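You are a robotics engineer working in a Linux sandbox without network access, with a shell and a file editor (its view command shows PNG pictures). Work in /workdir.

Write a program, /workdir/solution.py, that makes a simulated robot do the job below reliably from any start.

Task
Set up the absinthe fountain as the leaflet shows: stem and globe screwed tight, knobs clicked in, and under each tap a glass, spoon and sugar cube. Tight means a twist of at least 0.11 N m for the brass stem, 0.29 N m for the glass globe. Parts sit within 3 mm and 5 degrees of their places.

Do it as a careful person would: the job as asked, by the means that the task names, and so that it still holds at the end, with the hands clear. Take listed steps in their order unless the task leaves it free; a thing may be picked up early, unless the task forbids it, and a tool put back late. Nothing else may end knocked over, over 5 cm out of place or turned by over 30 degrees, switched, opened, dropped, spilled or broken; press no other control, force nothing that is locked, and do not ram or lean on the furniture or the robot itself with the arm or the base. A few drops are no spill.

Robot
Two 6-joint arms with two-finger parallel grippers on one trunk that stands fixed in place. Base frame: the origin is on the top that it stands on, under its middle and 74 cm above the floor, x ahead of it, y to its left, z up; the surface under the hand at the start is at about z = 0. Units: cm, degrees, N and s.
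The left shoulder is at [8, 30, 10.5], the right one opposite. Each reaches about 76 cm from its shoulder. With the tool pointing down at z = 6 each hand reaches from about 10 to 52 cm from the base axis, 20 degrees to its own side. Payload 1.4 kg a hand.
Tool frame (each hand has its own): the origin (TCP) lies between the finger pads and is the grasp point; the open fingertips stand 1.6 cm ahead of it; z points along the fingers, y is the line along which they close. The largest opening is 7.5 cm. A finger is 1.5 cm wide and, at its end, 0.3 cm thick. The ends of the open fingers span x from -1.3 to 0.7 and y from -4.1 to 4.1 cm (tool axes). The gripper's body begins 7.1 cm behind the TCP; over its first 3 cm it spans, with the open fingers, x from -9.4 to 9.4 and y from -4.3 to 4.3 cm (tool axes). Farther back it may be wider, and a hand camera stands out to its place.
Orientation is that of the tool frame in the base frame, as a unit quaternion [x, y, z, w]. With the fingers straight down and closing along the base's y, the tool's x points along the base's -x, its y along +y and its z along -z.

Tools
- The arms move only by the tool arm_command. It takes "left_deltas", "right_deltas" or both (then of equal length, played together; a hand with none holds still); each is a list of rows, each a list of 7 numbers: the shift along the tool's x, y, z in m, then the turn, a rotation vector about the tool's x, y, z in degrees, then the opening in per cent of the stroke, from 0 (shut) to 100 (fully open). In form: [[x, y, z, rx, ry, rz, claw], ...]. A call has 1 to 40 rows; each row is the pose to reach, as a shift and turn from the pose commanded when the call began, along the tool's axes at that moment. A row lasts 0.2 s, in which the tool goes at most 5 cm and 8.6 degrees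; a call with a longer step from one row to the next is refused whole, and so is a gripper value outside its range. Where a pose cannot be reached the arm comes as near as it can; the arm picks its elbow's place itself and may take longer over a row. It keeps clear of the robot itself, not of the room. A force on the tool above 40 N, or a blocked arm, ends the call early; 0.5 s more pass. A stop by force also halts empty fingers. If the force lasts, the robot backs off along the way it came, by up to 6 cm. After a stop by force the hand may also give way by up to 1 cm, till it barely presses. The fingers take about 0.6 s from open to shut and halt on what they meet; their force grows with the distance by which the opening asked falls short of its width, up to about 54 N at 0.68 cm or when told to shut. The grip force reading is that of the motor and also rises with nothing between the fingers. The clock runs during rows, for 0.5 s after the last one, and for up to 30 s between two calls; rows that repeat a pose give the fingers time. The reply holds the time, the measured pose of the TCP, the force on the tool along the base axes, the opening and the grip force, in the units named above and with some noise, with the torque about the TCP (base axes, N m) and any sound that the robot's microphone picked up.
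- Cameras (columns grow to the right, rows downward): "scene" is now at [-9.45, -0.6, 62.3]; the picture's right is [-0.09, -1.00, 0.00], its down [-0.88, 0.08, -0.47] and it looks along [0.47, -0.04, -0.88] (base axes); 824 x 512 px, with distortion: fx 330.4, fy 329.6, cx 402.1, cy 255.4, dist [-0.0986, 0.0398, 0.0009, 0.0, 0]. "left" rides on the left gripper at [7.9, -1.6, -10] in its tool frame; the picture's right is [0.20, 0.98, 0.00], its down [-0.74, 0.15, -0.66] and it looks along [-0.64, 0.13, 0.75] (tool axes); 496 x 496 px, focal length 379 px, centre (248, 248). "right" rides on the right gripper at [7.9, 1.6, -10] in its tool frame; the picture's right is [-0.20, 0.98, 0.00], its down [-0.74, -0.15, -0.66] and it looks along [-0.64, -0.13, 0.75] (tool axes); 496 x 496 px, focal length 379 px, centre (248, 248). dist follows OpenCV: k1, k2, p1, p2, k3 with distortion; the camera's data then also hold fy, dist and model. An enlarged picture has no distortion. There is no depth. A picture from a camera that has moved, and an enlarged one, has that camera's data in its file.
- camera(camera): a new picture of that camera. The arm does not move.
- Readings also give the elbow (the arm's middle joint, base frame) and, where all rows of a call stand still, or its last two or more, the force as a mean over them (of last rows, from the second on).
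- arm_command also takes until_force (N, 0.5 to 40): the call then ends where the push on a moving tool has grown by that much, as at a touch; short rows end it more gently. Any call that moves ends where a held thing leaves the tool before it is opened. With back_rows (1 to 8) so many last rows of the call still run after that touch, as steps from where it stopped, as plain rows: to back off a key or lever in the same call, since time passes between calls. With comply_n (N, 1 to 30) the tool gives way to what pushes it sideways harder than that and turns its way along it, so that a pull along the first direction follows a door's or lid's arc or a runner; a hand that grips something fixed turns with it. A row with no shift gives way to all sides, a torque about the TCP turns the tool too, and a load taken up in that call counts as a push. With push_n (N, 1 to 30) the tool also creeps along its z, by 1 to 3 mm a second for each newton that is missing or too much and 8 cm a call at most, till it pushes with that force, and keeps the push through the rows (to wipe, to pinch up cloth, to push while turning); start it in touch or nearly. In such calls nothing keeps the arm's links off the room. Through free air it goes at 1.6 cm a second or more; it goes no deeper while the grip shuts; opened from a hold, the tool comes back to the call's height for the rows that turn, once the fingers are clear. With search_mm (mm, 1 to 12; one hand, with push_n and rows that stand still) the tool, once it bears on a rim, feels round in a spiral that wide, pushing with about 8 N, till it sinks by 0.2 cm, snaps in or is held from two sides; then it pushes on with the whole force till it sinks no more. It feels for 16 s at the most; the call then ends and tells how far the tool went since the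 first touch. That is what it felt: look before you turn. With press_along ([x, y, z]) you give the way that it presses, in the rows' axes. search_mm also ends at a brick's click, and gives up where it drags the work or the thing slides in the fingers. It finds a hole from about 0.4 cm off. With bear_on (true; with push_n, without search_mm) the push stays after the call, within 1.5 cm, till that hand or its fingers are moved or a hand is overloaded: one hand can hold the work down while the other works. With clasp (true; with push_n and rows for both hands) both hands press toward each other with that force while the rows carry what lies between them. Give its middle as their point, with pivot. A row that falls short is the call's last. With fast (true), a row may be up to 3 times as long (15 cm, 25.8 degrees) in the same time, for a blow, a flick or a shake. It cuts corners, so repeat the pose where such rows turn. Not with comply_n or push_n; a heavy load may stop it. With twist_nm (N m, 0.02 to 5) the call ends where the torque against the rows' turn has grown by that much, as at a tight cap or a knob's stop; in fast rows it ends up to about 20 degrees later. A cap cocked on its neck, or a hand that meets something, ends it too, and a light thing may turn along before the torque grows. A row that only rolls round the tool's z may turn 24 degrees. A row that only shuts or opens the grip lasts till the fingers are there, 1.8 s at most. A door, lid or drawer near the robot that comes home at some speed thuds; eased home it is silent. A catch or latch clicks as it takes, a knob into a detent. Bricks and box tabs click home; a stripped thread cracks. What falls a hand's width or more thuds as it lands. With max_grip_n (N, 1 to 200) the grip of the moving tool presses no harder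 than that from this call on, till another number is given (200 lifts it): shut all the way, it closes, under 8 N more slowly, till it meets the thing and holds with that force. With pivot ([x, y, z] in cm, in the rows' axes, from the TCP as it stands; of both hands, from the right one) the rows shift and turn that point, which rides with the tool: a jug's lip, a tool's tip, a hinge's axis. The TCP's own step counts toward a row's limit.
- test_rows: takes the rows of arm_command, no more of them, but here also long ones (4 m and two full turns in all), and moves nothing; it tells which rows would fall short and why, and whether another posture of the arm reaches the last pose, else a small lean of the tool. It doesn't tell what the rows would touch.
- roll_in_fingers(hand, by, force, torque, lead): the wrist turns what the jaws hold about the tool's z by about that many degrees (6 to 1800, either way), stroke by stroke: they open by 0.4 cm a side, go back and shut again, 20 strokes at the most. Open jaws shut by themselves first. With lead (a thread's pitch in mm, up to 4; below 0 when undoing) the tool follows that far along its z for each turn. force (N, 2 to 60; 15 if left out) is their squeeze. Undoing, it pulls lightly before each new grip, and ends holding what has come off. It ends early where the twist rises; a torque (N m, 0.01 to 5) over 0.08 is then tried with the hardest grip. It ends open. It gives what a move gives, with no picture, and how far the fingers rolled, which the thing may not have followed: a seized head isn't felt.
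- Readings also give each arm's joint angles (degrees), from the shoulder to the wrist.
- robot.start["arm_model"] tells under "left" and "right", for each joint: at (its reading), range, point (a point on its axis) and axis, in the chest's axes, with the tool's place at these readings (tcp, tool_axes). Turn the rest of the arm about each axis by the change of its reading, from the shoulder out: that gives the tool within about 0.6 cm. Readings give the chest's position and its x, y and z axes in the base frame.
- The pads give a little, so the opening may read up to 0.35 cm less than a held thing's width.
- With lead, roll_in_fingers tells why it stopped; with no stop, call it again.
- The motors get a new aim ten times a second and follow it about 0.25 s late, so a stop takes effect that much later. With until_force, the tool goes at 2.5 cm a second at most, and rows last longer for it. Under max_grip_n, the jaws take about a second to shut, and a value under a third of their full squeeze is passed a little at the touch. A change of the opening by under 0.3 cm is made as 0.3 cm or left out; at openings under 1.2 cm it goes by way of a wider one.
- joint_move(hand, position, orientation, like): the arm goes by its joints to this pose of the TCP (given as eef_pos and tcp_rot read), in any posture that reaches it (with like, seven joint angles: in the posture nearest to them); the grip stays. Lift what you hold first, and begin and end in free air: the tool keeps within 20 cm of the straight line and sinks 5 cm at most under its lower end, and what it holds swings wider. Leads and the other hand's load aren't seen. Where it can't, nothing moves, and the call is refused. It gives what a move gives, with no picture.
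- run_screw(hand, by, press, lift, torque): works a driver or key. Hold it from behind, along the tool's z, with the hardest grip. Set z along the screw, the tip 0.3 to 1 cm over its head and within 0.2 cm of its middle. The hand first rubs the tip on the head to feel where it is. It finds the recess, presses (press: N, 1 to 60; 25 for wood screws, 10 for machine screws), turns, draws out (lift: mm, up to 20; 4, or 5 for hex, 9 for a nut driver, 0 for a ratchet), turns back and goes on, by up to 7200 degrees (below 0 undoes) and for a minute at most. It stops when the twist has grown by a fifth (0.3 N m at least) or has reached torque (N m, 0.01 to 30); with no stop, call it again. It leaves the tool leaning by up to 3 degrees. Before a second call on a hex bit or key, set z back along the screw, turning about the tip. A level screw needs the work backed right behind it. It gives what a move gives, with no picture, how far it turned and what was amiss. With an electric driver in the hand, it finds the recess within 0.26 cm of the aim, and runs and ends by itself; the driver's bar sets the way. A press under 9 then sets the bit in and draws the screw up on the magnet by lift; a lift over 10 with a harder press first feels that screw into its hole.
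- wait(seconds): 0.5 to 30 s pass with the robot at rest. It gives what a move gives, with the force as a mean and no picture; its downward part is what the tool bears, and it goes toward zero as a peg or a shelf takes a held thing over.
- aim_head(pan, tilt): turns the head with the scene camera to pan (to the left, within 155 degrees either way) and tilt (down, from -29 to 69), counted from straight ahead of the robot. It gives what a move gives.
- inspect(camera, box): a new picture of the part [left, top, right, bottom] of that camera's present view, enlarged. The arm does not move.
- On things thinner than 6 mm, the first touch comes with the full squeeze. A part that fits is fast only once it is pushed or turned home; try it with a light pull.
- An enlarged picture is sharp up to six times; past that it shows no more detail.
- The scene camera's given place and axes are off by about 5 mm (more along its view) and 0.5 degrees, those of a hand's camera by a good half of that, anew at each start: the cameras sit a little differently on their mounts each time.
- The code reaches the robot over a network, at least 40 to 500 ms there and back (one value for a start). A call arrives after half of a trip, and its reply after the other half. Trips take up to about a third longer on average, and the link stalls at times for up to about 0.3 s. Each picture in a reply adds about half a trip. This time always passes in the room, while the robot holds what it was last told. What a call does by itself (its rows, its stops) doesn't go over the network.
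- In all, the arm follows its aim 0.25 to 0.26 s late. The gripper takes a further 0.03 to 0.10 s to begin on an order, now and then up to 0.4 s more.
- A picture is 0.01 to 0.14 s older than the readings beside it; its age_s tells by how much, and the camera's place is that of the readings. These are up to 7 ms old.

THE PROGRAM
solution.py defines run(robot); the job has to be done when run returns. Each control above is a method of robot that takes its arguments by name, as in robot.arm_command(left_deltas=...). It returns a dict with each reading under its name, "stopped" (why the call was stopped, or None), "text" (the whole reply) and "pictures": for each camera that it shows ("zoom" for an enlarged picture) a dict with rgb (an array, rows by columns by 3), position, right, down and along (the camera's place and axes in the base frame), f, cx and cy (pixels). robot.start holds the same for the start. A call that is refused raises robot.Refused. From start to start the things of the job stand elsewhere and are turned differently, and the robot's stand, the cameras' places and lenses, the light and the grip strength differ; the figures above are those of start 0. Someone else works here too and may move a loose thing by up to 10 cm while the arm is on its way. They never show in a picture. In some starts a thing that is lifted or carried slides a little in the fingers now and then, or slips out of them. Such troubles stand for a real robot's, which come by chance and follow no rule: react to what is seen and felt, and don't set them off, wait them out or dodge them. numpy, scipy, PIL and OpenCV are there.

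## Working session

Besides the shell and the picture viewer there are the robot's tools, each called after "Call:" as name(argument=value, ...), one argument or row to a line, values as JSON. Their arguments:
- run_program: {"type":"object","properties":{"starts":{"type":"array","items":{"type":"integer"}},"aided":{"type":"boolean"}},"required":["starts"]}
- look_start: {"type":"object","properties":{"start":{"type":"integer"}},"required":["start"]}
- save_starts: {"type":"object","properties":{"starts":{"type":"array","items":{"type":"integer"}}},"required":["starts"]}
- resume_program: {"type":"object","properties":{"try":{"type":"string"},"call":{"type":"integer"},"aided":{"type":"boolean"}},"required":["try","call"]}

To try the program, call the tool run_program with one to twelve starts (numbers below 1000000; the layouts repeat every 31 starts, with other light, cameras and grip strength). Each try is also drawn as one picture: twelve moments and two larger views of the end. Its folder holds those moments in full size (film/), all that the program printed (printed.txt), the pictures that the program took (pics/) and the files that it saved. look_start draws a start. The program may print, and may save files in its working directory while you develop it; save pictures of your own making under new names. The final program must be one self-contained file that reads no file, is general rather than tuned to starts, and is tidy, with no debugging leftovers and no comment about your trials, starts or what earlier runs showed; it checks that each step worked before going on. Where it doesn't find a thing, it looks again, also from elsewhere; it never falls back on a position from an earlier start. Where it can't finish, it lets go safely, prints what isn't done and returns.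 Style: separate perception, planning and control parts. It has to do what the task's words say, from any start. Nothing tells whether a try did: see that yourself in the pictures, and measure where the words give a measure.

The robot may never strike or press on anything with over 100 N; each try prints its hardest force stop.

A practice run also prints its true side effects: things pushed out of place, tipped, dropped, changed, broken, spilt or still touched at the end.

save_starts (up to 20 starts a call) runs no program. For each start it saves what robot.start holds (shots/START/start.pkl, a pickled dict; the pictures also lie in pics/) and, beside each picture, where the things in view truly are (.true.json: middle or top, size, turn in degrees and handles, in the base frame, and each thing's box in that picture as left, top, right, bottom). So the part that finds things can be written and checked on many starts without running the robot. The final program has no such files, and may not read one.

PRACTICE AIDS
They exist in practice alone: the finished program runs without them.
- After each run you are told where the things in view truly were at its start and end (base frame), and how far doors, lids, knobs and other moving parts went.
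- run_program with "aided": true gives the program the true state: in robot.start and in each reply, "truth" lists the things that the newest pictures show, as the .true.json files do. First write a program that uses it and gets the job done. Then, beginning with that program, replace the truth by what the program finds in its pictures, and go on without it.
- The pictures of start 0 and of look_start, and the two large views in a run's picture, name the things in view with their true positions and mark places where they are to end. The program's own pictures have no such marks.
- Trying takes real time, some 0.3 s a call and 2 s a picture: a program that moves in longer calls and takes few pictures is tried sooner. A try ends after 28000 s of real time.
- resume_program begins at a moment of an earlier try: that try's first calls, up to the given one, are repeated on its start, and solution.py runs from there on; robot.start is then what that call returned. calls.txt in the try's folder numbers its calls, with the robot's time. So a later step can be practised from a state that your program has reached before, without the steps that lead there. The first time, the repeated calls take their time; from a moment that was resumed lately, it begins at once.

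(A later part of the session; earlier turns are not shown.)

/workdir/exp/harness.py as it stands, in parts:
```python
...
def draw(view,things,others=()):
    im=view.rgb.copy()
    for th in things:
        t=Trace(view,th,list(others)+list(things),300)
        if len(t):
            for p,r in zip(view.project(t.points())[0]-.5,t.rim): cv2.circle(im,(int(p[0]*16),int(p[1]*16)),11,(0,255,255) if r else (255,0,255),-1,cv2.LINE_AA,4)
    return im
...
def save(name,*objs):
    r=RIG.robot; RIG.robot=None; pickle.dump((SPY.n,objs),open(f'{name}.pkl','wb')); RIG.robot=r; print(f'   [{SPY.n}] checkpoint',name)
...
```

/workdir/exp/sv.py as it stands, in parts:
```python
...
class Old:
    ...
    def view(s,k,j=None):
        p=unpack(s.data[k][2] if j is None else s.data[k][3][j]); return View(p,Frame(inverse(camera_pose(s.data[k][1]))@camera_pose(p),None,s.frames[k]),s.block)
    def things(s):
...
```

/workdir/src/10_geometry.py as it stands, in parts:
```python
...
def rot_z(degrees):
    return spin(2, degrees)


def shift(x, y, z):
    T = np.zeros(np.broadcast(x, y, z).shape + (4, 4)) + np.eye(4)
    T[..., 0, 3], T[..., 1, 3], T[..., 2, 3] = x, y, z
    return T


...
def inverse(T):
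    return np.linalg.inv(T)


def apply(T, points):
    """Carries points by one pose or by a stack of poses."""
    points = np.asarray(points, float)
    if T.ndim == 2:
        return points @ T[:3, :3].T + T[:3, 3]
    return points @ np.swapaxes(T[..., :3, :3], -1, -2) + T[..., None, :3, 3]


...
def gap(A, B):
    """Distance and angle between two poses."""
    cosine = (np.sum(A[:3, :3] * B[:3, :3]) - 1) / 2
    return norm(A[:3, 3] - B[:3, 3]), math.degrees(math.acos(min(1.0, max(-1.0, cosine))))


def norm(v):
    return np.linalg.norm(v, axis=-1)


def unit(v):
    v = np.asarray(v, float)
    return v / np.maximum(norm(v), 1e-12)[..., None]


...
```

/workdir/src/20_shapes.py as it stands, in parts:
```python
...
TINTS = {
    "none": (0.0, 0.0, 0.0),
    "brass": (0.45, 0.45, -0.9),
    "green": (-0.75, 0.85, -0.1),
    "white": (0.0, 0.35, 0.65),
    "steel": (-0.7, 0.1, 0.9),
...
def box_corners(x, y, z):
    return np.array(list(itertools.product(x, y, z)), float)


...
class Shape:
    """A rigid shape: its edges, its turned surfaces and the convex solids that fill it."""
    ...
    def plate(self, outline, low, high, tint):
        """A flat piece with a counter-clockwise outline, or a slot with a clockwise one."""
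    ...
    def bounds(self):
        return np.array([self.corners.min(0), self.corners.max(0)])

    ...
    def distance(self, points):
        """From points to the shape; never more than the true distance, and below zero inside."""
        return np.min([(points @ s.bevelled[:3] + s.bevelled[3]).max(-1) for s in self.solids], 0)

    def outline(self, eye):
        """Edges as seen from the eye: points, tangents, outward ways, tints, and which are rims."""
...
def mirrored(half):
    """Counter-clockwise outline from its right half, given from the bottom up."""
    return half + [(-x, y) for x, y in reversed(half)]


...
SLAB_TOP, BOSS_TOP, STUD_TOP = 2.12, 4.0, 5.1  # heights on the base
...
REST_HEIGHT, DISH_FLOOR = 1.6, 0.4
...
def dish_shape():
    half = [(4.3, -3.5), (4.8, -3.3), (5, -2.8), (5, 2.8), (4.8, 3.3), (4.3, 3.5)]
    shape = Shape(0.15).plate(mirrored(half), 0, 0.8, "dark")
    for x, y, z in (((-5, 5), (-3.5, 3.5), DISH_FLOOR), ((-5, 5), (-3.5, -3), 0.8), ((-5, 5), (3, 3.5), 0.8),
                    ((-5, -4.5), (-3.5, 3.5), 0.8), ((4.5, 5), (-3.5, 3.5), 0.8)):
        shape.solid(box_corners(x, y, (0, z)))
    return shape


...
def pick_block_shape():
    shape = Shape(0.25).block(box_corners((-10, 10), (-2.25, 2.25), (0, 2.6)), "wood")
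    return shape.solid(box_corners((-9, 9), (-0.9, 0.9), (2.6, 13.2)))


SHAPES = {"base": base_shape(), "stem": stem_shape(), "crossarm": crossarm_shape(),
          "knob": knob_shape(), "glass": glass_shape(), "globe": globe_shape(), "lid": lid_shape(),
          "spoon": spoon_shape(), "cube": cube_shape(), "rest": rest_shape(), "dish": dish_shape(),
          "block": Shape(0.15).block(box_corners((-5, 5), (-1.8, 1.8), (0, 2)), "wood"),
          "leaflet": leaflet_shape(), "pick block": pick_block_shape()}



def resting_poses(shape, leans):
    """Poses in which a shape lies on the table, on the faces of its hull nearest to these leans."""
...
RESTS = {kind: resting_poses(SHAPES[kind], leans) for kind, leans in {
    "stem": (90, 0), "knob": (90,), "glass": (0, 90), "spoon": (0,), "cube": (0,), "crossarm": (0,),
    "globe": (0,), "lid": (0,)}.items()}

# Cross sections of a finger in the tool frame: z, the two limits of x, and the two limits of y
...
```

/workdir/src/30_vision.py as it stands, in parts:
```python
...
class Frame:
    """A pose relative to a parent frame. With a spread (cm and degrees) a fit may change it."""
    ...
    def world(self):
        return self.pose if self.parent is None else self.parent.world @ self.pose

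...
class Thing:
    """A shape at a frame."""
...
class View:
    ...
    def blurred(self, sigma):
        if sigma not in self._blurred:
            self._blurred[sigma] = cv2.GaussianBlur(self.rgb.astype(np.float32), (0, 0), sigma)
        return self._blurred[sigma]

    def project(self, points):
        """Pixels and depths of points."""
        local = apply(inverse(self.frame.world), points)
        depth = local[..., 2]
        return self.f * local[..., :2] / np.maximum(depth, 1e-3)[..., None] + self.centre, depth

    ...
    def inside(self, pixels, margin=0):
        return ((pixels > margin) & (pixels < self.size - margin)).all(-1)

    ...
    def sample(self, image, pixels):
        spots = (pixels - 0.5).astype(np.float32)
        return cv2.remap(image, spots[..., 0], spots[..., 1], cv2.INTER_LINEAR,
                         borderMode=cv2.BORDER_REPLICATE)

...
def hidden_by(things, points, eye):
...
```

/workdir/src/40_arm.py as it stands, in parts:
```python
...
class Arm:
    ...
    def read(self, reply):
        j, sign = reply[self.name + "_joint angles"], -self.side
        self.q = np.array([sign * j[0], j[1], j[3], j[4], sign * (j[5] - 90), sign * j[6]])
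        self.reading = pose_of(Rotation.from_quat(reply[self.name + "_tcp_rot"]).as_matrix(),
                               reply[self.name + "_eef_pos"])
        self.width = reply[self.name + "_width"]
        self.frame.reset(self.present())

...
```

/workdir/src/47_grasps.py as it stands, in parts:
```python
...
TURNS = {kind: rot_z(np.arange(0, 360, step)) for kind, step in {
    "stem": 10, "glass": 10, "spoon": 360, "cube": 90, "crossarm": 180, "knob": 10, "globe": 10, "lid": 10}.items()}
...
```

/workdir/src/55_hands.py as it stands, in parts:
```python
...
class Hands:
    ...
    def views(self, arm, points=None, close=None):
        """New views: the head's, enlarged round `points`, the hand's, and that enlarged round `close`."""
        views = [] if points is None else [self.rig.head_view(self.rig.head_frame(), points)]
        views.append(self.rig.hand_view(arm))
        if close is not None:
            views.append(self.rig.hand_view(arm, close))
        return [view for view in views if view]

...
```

View /workdir/pics/m1.png

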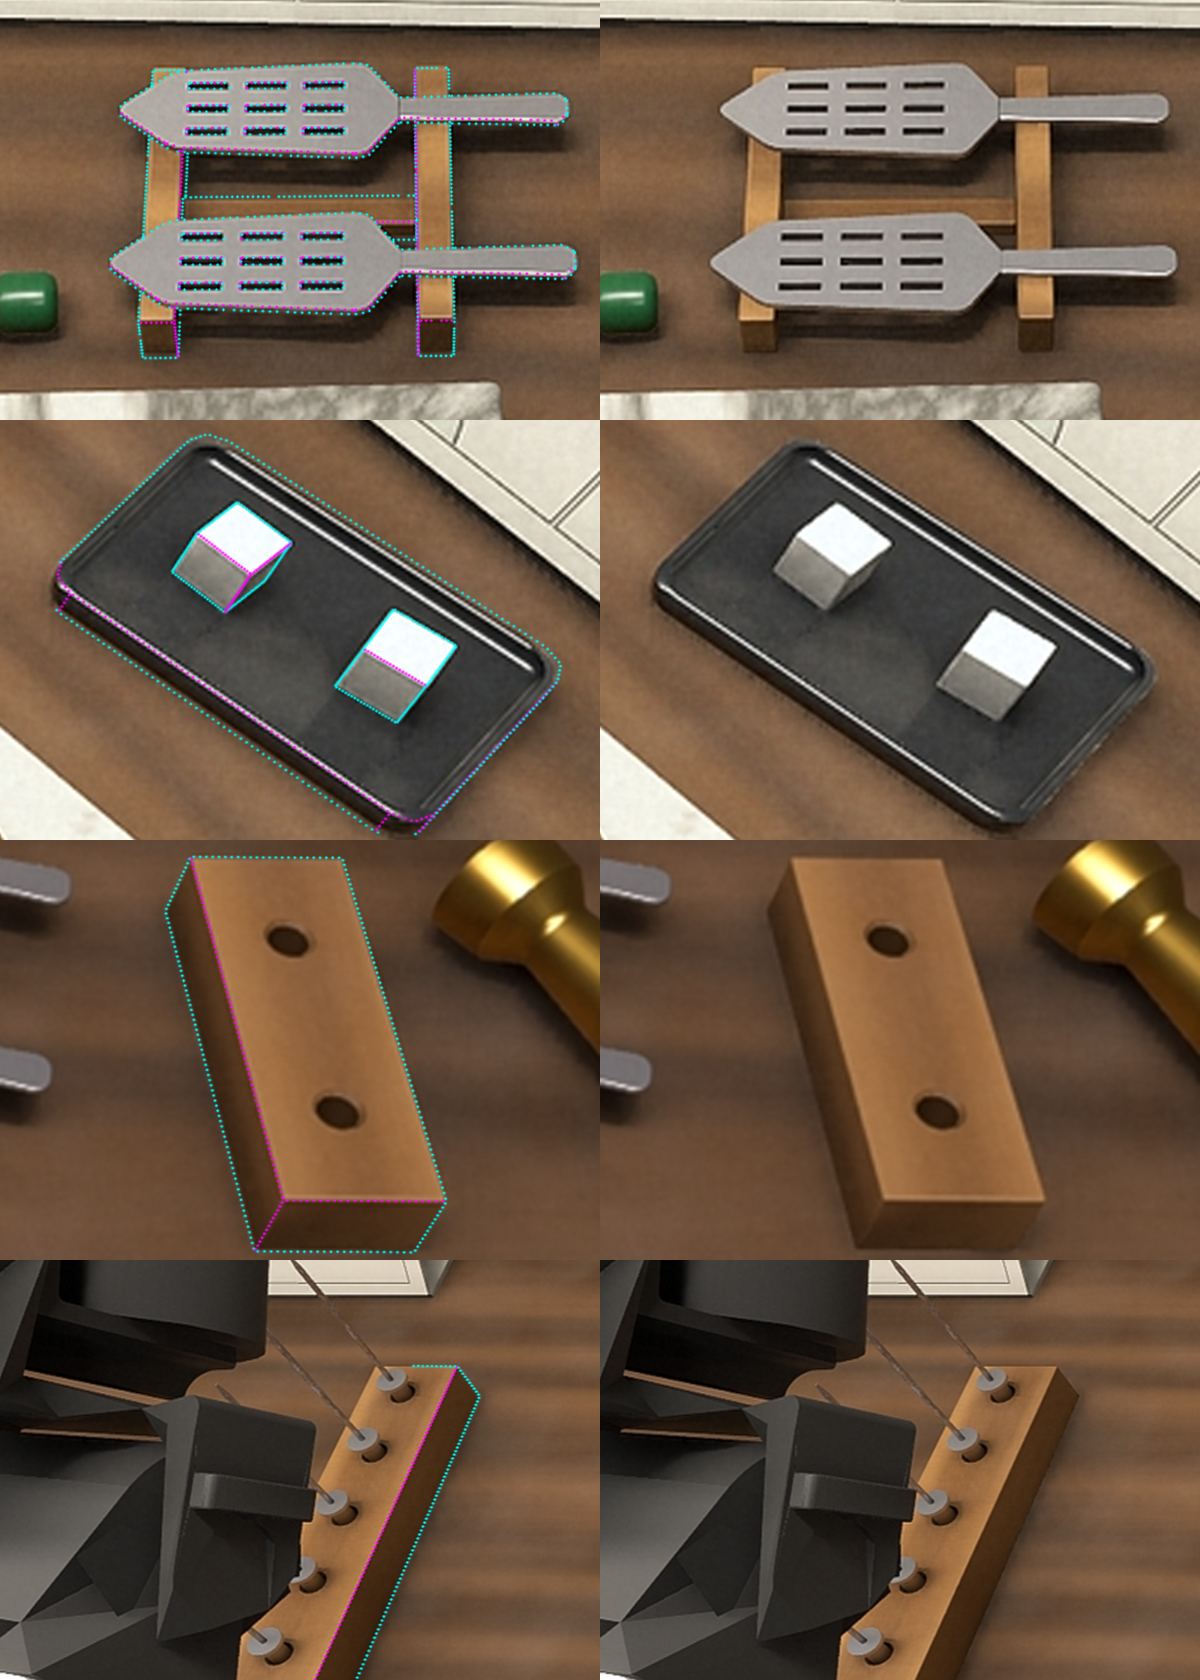

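```bash
cd /workdir; python - <<'E'
import re
p='src/20_shapes.py'; s=open(p).read()
s=s.replace("""    half = [(4.3, -3.5), (4.8, -3.3), (5, -2.8), (5, 2.8), (4.8, 3.3), (4.3, 3.5)]
    shape = Shape(0.15).plate(mirrored(half), 0, 0.8, "dark")""","""    half = [(4.3, -3.35), (4.75, -3.2), (4.95, -2.7), (4.95, 2.7), (4.75, 3.2), (4.3, 3.35)]
    shape = Shape(0.15).plate(mirrored(half), 0.1, 0.7, "dark")""")
s=s.replace('''"pick block": pick_block_shape()}



def''','''"pick block": pick_block_shape()}


def''')
open(p,'w').write(s)
E
cat > src/35_search.py <<'E'


# ------------------------------------------------------------------------------------------------
# Perception: searching pictures for things
# ------------------------------------------------------------------------------------------------

def ramp(value, none, full):
    return np.clip((value - none) / (full - none), 0, 1)


def log_colours(view):
    return np.log(view.blurred(0.7) + 8)


def table_colour(view, spots):
    """The usual colour at these spots of the table, most of which are bare and seen."""
    pixels = view.project(spots)[0]
    colours = view.sample(log_colours(view), pixels[None, view.inside(pixels)])[0]
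    warmth = colours[:, 0] - colours[:, 2]
    return np.median(colours[warmth >= np.percentile(warmth, 30)], 0)


def tint_maps(view, table):
    """How much each pixel looks like each tint. Colours count from the table's, so the light drops out."""
    level = log_colours(view) - table
    light, red, yellow = level.mean(2), level[..., 0] - level[..., 1], level[..., 1] - level[..., 2]
    grey = ramp(red, -0.08, -0.16) * ramp(yellow, -0.06, -0.15)
    greenish = ramp(red + 0.15 * light, -0.13, -0.22)
    maps = {"none": ramp(np.abs(red), 0.14, 0.09) * ramp(np.abs(yellow), 0.16, 0.11) * ramp(light, -0.8, -0.5),
            "brass": ramp(yellow - 0.9 * red, 0.16, 0.28) * (1 - greenish),
            "green": greenish * ramp(yellow, -0.09, -0.02),
            "white": grey * ramp(light, -0.1, 0.3),
            "steel": grey * ramp(light, -0.3, 0),
            "clear": ramp(red, -0.06, -0.13) * ramp(yellow, 0, -0.08) * ramp(light, 0.7, 0.5),
            "dark": grey * ramp(light, 0.1, -0.15),
            "wood": ramp(yellow, 0.06, 0.13) * ramp(red, -0.03, 0.02) * ramp(yellow, 0.38, 0.28)}
    return np.array([maps[name] for name in TINTS])


def grain(shape):
    """The step in which a shape's place is searched for."""
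    return max(0.45, (shape.bounds[1] - shape.bounds[0]).max() / 32)


@functools.cache
def silhouette(shape, toward_eye):
    """Points just inside and just outside a shape's silhouette as seen from afar, and the tints inside."""
    sight, thing = unit(toward_eye), Thing("", Frame(), shape)
    rows = shape.outline(200 * sight)
    rows = rows[rows[:, 10] > 0]
    rows = rows[np.linspace(0, len(rows) - 1, 90).astype(int)]
    across = unit(np.cross(rows[:, 3:6], sight))
    across *= grain(shape) * np.sign((across * rows[:, 6:9]).sum(1, keepdims=True))
    inner, outer = rows[:, :3] - 0.7 * across, rows[:, :3] + 1.1 * across
    bare = ~hidden_by([thing], outer - 50 * sight, 1e4 * sight)
    return np.array([inner[bare], outer[bare]]), rows[bare, 9].astype(int)


def contrasts(view, maps, shape, pose, shifts):
    """How well the colours show a shape's silhouette when it is shifted from a pose by each of the shifts."""
    eye = apply(inverse(pose), view.frame.world[:3, 3] - shifts.mean(0)) - shape.bounds.mean(0)
    probes, tints = silhouette(shape, tuple(np.round(7 * unit(eye))))
    pixels = view.project(apply(pose, probes) + shifts[:, None, None])[0]
    columns, rows = np.moveaxis(pixels.clip(0, view.size - 1).astype(int), -1, 0)
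    inner, outer = np.moveaxis(maps[tints, rows, columns] * view.inside(pixels), 1, 0)
    return (inner * (1 - 0.85 * outer)).mean(1)


def floor_under(spots, things):
    """The height on which something would lie at each spot."""
    heights = np.zeros(len(spots))
    for thing in things:
        if thing.kind in FLOORS:
            local = apply(inverse(thing.pose), spots)[:, :2]
            heights[(np.abs(local) < thing.shape.bounds[1, :2]).all(1)] = FLOORS[thing.kind]
    return heights


def sightings(view, maps, kind, attitudes, area, known):
    """Poses within an area (two corners) at which a view may show a thing of this kind, with scores."""
    shape, eye, found = SHAPES[kind], view.frame.world[:3, 3], []
    step = grain(shape)
    spots = box_corners(*[np.arange(low, high, step) for low, high in np.transpose(area)], [0])
    spots[:, 2] = floor_under(spots, known) if kind in TURNS else 0
    main_tint = np.bincount(silhouette(shape, (3, 3, 6))[1]).argmax()
    blur = max(0.6, 0.3 * np.median(shape.bounds[1] - shape.bounds[0])) * view.f / norm(eye - spots.mean(0))
    nearby = cv2.GaussianBlur(maps[main_tint], (0, 0), blur)
    for attitude in attitudes:
        middles = spots + apply(attitude, shape.bounds.mean(0))
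        pixels = view.project(middles)[0]
        chosen = np.flatnonzero(view.inside(pixels))
        chosen = chosen[nearby[tuple(pixels[chosen].astype(int).T[::-1])] > 0.1]
        chosen = chosen[~hidden_by(view.blockers, middles[chosen], eye)]
        for thing in known:
            chosen = chosen[thing.shape.distance(apply(inverse(thing.pose), middles[chosen])) > -0.1]
        period = 360 // len(TURNS.get(kind, "ab")) if abs(attitude[2, 2]) > 0.99 else 360
        turn = 80 * step / norm(apply(attitude, shape.corners)[:, :2]).max()
        poses = rot_z(np.arange(0, period if period > 10 else 1, turn)) @ attitude
        cells = np.unique(np.round(4 * unit(eye - middles[chosen])), axis=0, return_inverse=True)[1].ravel()
        for cell in np.unique(cells):
            shifts = spots[chosen[cells == cell]]
            scores = np.array([contrasts(view, maps, shape, pose, shifts) for pose in poses])
            for index in np.argsort(-scores, axis=None)[:200]:
                i, j = np.unravel_index(index, scores.shape)
                if scores[i, j] > 0.22:
                    found.append((scores[i, j], shift(*shifts[j]) @ poses[i]))
    return found


def distinct(kind, found, count):
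    """The best-scored poses, without those close to a better one."""
    kept = []
    for score, pose in sorted(found, key=lambda item: -item[0]):
        if len(kept) < count and not any(alike(kind, pose, other, 4 * grain(SHAPES[kind]), 30) for _, other in kept):
            kept.append((score, pose))
    return kept


def misfit(kind, pose, goal):
    """Distance and angle between two poses of a thing, leaving out turns that change nothing."""
    middle = SHAPES[kind].bounds.mean(0)
    turns = TURNS.get(kind, rot_z([0, 180]))
    if len(turns) > 4:
        angle = math.degrees(math.acos(min(1.0, max(-1.0, pose[:3, 2] @ goal[:3, 2]))))
    else:
        angle = min(gap(pose, goal @ turn)[1] for turn in turns)
    return norm(apply(pose, middle) - apply(goal, middle)), angle


def alike(kind, pose, other, distance, angle):
    apart, turned = misfit(kind, pose, other)
    return apart < distance and turned < angle
E
python - <<'E'
p='/workdir/src/20_shapes.py'; s=open(p).read()
s=s.replace('''    "globe": (0,), "lid": (0,)}.items()}
''','''    "globe": (0,), "lid": (0,), "base": (0,), "rest": (0,), "dish": (0,), "block": (0,), "leaflet": (0,),
    "pick block": (0,)}.items()}

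# The heights at which things lie on other things.
FLOORS = {"base": SLAB_TOP, "rest": REST_HEIGHT, "dish": DISH_FLOOR}
''')
open(p,'w').write(s)
E
cat > exp/c3.py <<'E'
from sv import *
COUNTS={'base':1,'leaflet':2,'dish':1,'rest':1,'globe':1,'glass':2,'stem':1,'crossarm':1,'lid':1,'spoon':2,'cube':2,'knob':2,'block':1,'pick block':1}
RESTS['base']=[np.eye(4)]
for n in map(int,sys.argv[1:]):
    O=Old(n); true=O.things(); views=[O.view(k) for k in range(3)]
    ref=table_colour(views[1],box_corners(np.arange(12,50),np.arange(-30,30),[0])); maps=[tint_maps(V,ref) for V in views]; known=[]
    print('layout',n)
    for kind,count in COUNTS.items():
        t0=time.time(); found=[]
        for V,m,area in zip(views,maps,([(-3,-105),(70,-25)],[(-3,-40),(70,40)],[(-3,25),(70,105)])): found+=sightings(V,m,kind,RESTS[kind][:1],area,known)
        best=distinct(kind,found,count+2); out=[]
        for sc,p in best:
            e=min([misfit(kind,p,t.pose) for t in true if t.kind==kind],default=(99,0)); out.append('%.2f %s'%(sc,'[%.1f %.0f]'%e if e[0]<3 else Thing(kind,Frame(p)).middle[:2].round()))
        known+=[Thing(kind,Frame(p)) for sc,p in best[:count]]
        print('  %-10s %.1fs'%(kind,time.time()-t0),*out,sep=' | ')
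    Image.fromarray(np.vstack([draw(V,known,(),1.5) for V in views[:2]])).save('pics/m1.png')
E
PYTHONPATH=$PYTHONPATH:exp:. python exp/c3.py 6 0
```

```text
layout 6
  base       1.5s | 0.80 [0.7 2] | 0.59 [30. 22.] | 0.57 [30. 26.]
  leaflet    1.6s | 0.62 [64. 23.] | 0.59 [51. 23.] | 0.52 [69. 11.] | 0.49 [59. 23.]
  dish       8.8s | 0.75 [ 30. 100.] | 0.68 [ 30. 104.] | 0.67 [ 30. 102.]
  rest       1.2s | 0.40 [33. 82.] | 0.38 [33. 79.] | 0.38 [37. 79.]
  globe      0.8s | 0.56 [0. 0.] | 0.44 [0. 2.] | 0.44 [ 0. -2.]
  glass      0.1s | 0.64 [0.4 0] | 0.39 [2.5 0] | 0.25 [16. 21.] | 0.24 [2.2 0]
  stem       1.1s | 0.99 [0.6 1] | 0.61 [15. -6.] | 0.59 [2.8 1]
  crossarm   0.4s | 0.96 [0.5 1] | 0.47 [2.7 1] | 0.41 [19. -4.]
  lid        0.1s | 0.56 [29. 19.] | 0.47 [30. 18.] | 0.34 [29. 17.]
  spoon      9.4s | 0.60 [34. 20.] | 0.58 [34. 22.] | 0.58 [52. 97.] | 0.58 [33. 15.]
  cube       0.4s | 0.79 [-2. -3.] | 0.74 [ 1. -4.] | 0.68 [33. 30.] | 0.64 [32.  5.]
  knob       0.4s | 0.72 [0.6 78] | 0.52 [1.0 40] | 0.49 [23. -3.] | 0.46 [ 59. -10.]
  block      1.1s | 0.68 [28. 80.] | 0.65 [38. 80.] | 0.63 [0.4 4]
  pick block 0.5s | 0.85 [33. 81.] | 0.58 [37. 81.] | 0.56 [30. 81.]
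layout 0
  base       1.6s | 0.95 [0.9 2] | 0.61 [ 28. -16.] | 0.59 [23. -8.]
  leaflet    1.9s | 0.84 [65. -8.] | 0.59 [ 68. -10.] | 0.59 [61. -7.] | 0.58 [ 67. -23.]
  dish       6.9s | 0.87 [46.  1.] | 0.81 [32. 81.] | 0.77 [32. 88.]
  rest       1.2s | 0.33 [ 42. -35.] | 0.32 [ 42. -35.] | 0.30 [ 43. -26.]
  globe      0.7s | 0.46 [1.4 0] | 0.44 [1. 0.] | 0.35 [  6. -23.]
  glass      0.1s | 0.71 [1.4 0] | 0.58 [1.5 0] | 0.47 [1.0 0] | 0.45 [0.7 0]
  stem       1.4s | 0.96 [0.3 1] | 0.76 [2.4 1] | 0.73 [2.9 178]
  crossarm   0.4s | 0.51 [1.3 1] | 0.48 [ 56. -37.] | 0.43 [ 59. -36.]
  lid        0.1s | 0.66 [1.3 0] | 0.53 [ 24. -12.] | 0.40 [ 25. -11.]
  spoon      9.1s | 0.92 [2.4 1] | 0.67 [ 47. -16.] | 0.65 [ 52. -17.] | 0.63 [ 25. 102.]
  cube       0.7s | 0.91 [1.4 17] | 0.86 [1.2 39] | 0.85 [1.2 7] | 0.85 [1.4 16]
  knob       0.4s | 0.75 [1.2 80] | 0.69 [1.2 41] | 0.63 [1.1 84] | 0.51 [0.7 118]
  block      1.1s | 0.90 [1.5 0] | 0.59 [0.8 0] | 0.58 [ 44. -33.]
  pick block 0.5s | 0.49 [ 46. -32.] | 0.41 [ 48. -34.] | 0.38 [ 51. -34.]
```

```bash
cd /workdir; cat > exp/c4.py <<'E'
from sv import *
ims=[]
for n in map(int,sys.argv[1:]):
    O=Old(n); V=O.view(1)
    ref=table_colour(V,box_corners(np.arange(12,50),np.arange(-30,30),[0])); m=tint_maps(V,ref)
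    pal=np.array([(60,40,20),(255,200,0),(0,255,0),(200,0,0),(0,0,0),(0,70,0),(0,0,255),(255,0,255)],float)
    pal[4]=(0,0,100)
    im=np.einsum('khw,kc->hwc',m,pal).clip(0,255).astype(np.uint8)
    ims.append(cv2.resize(np.hstack([V.rgb[100:420,60:700],im[100:420,60:700]]),None,fx=1.4,fy=1.4,interpolation=cv2.INTER_NEAREST))
Image.fromarray(np.vstack(ims)).save('pics/m1.png')
E
PYTHONPATH=$PYTHONPATH:exp:. python exp/c4.py 6 0 10
```

```text
(no output)
```

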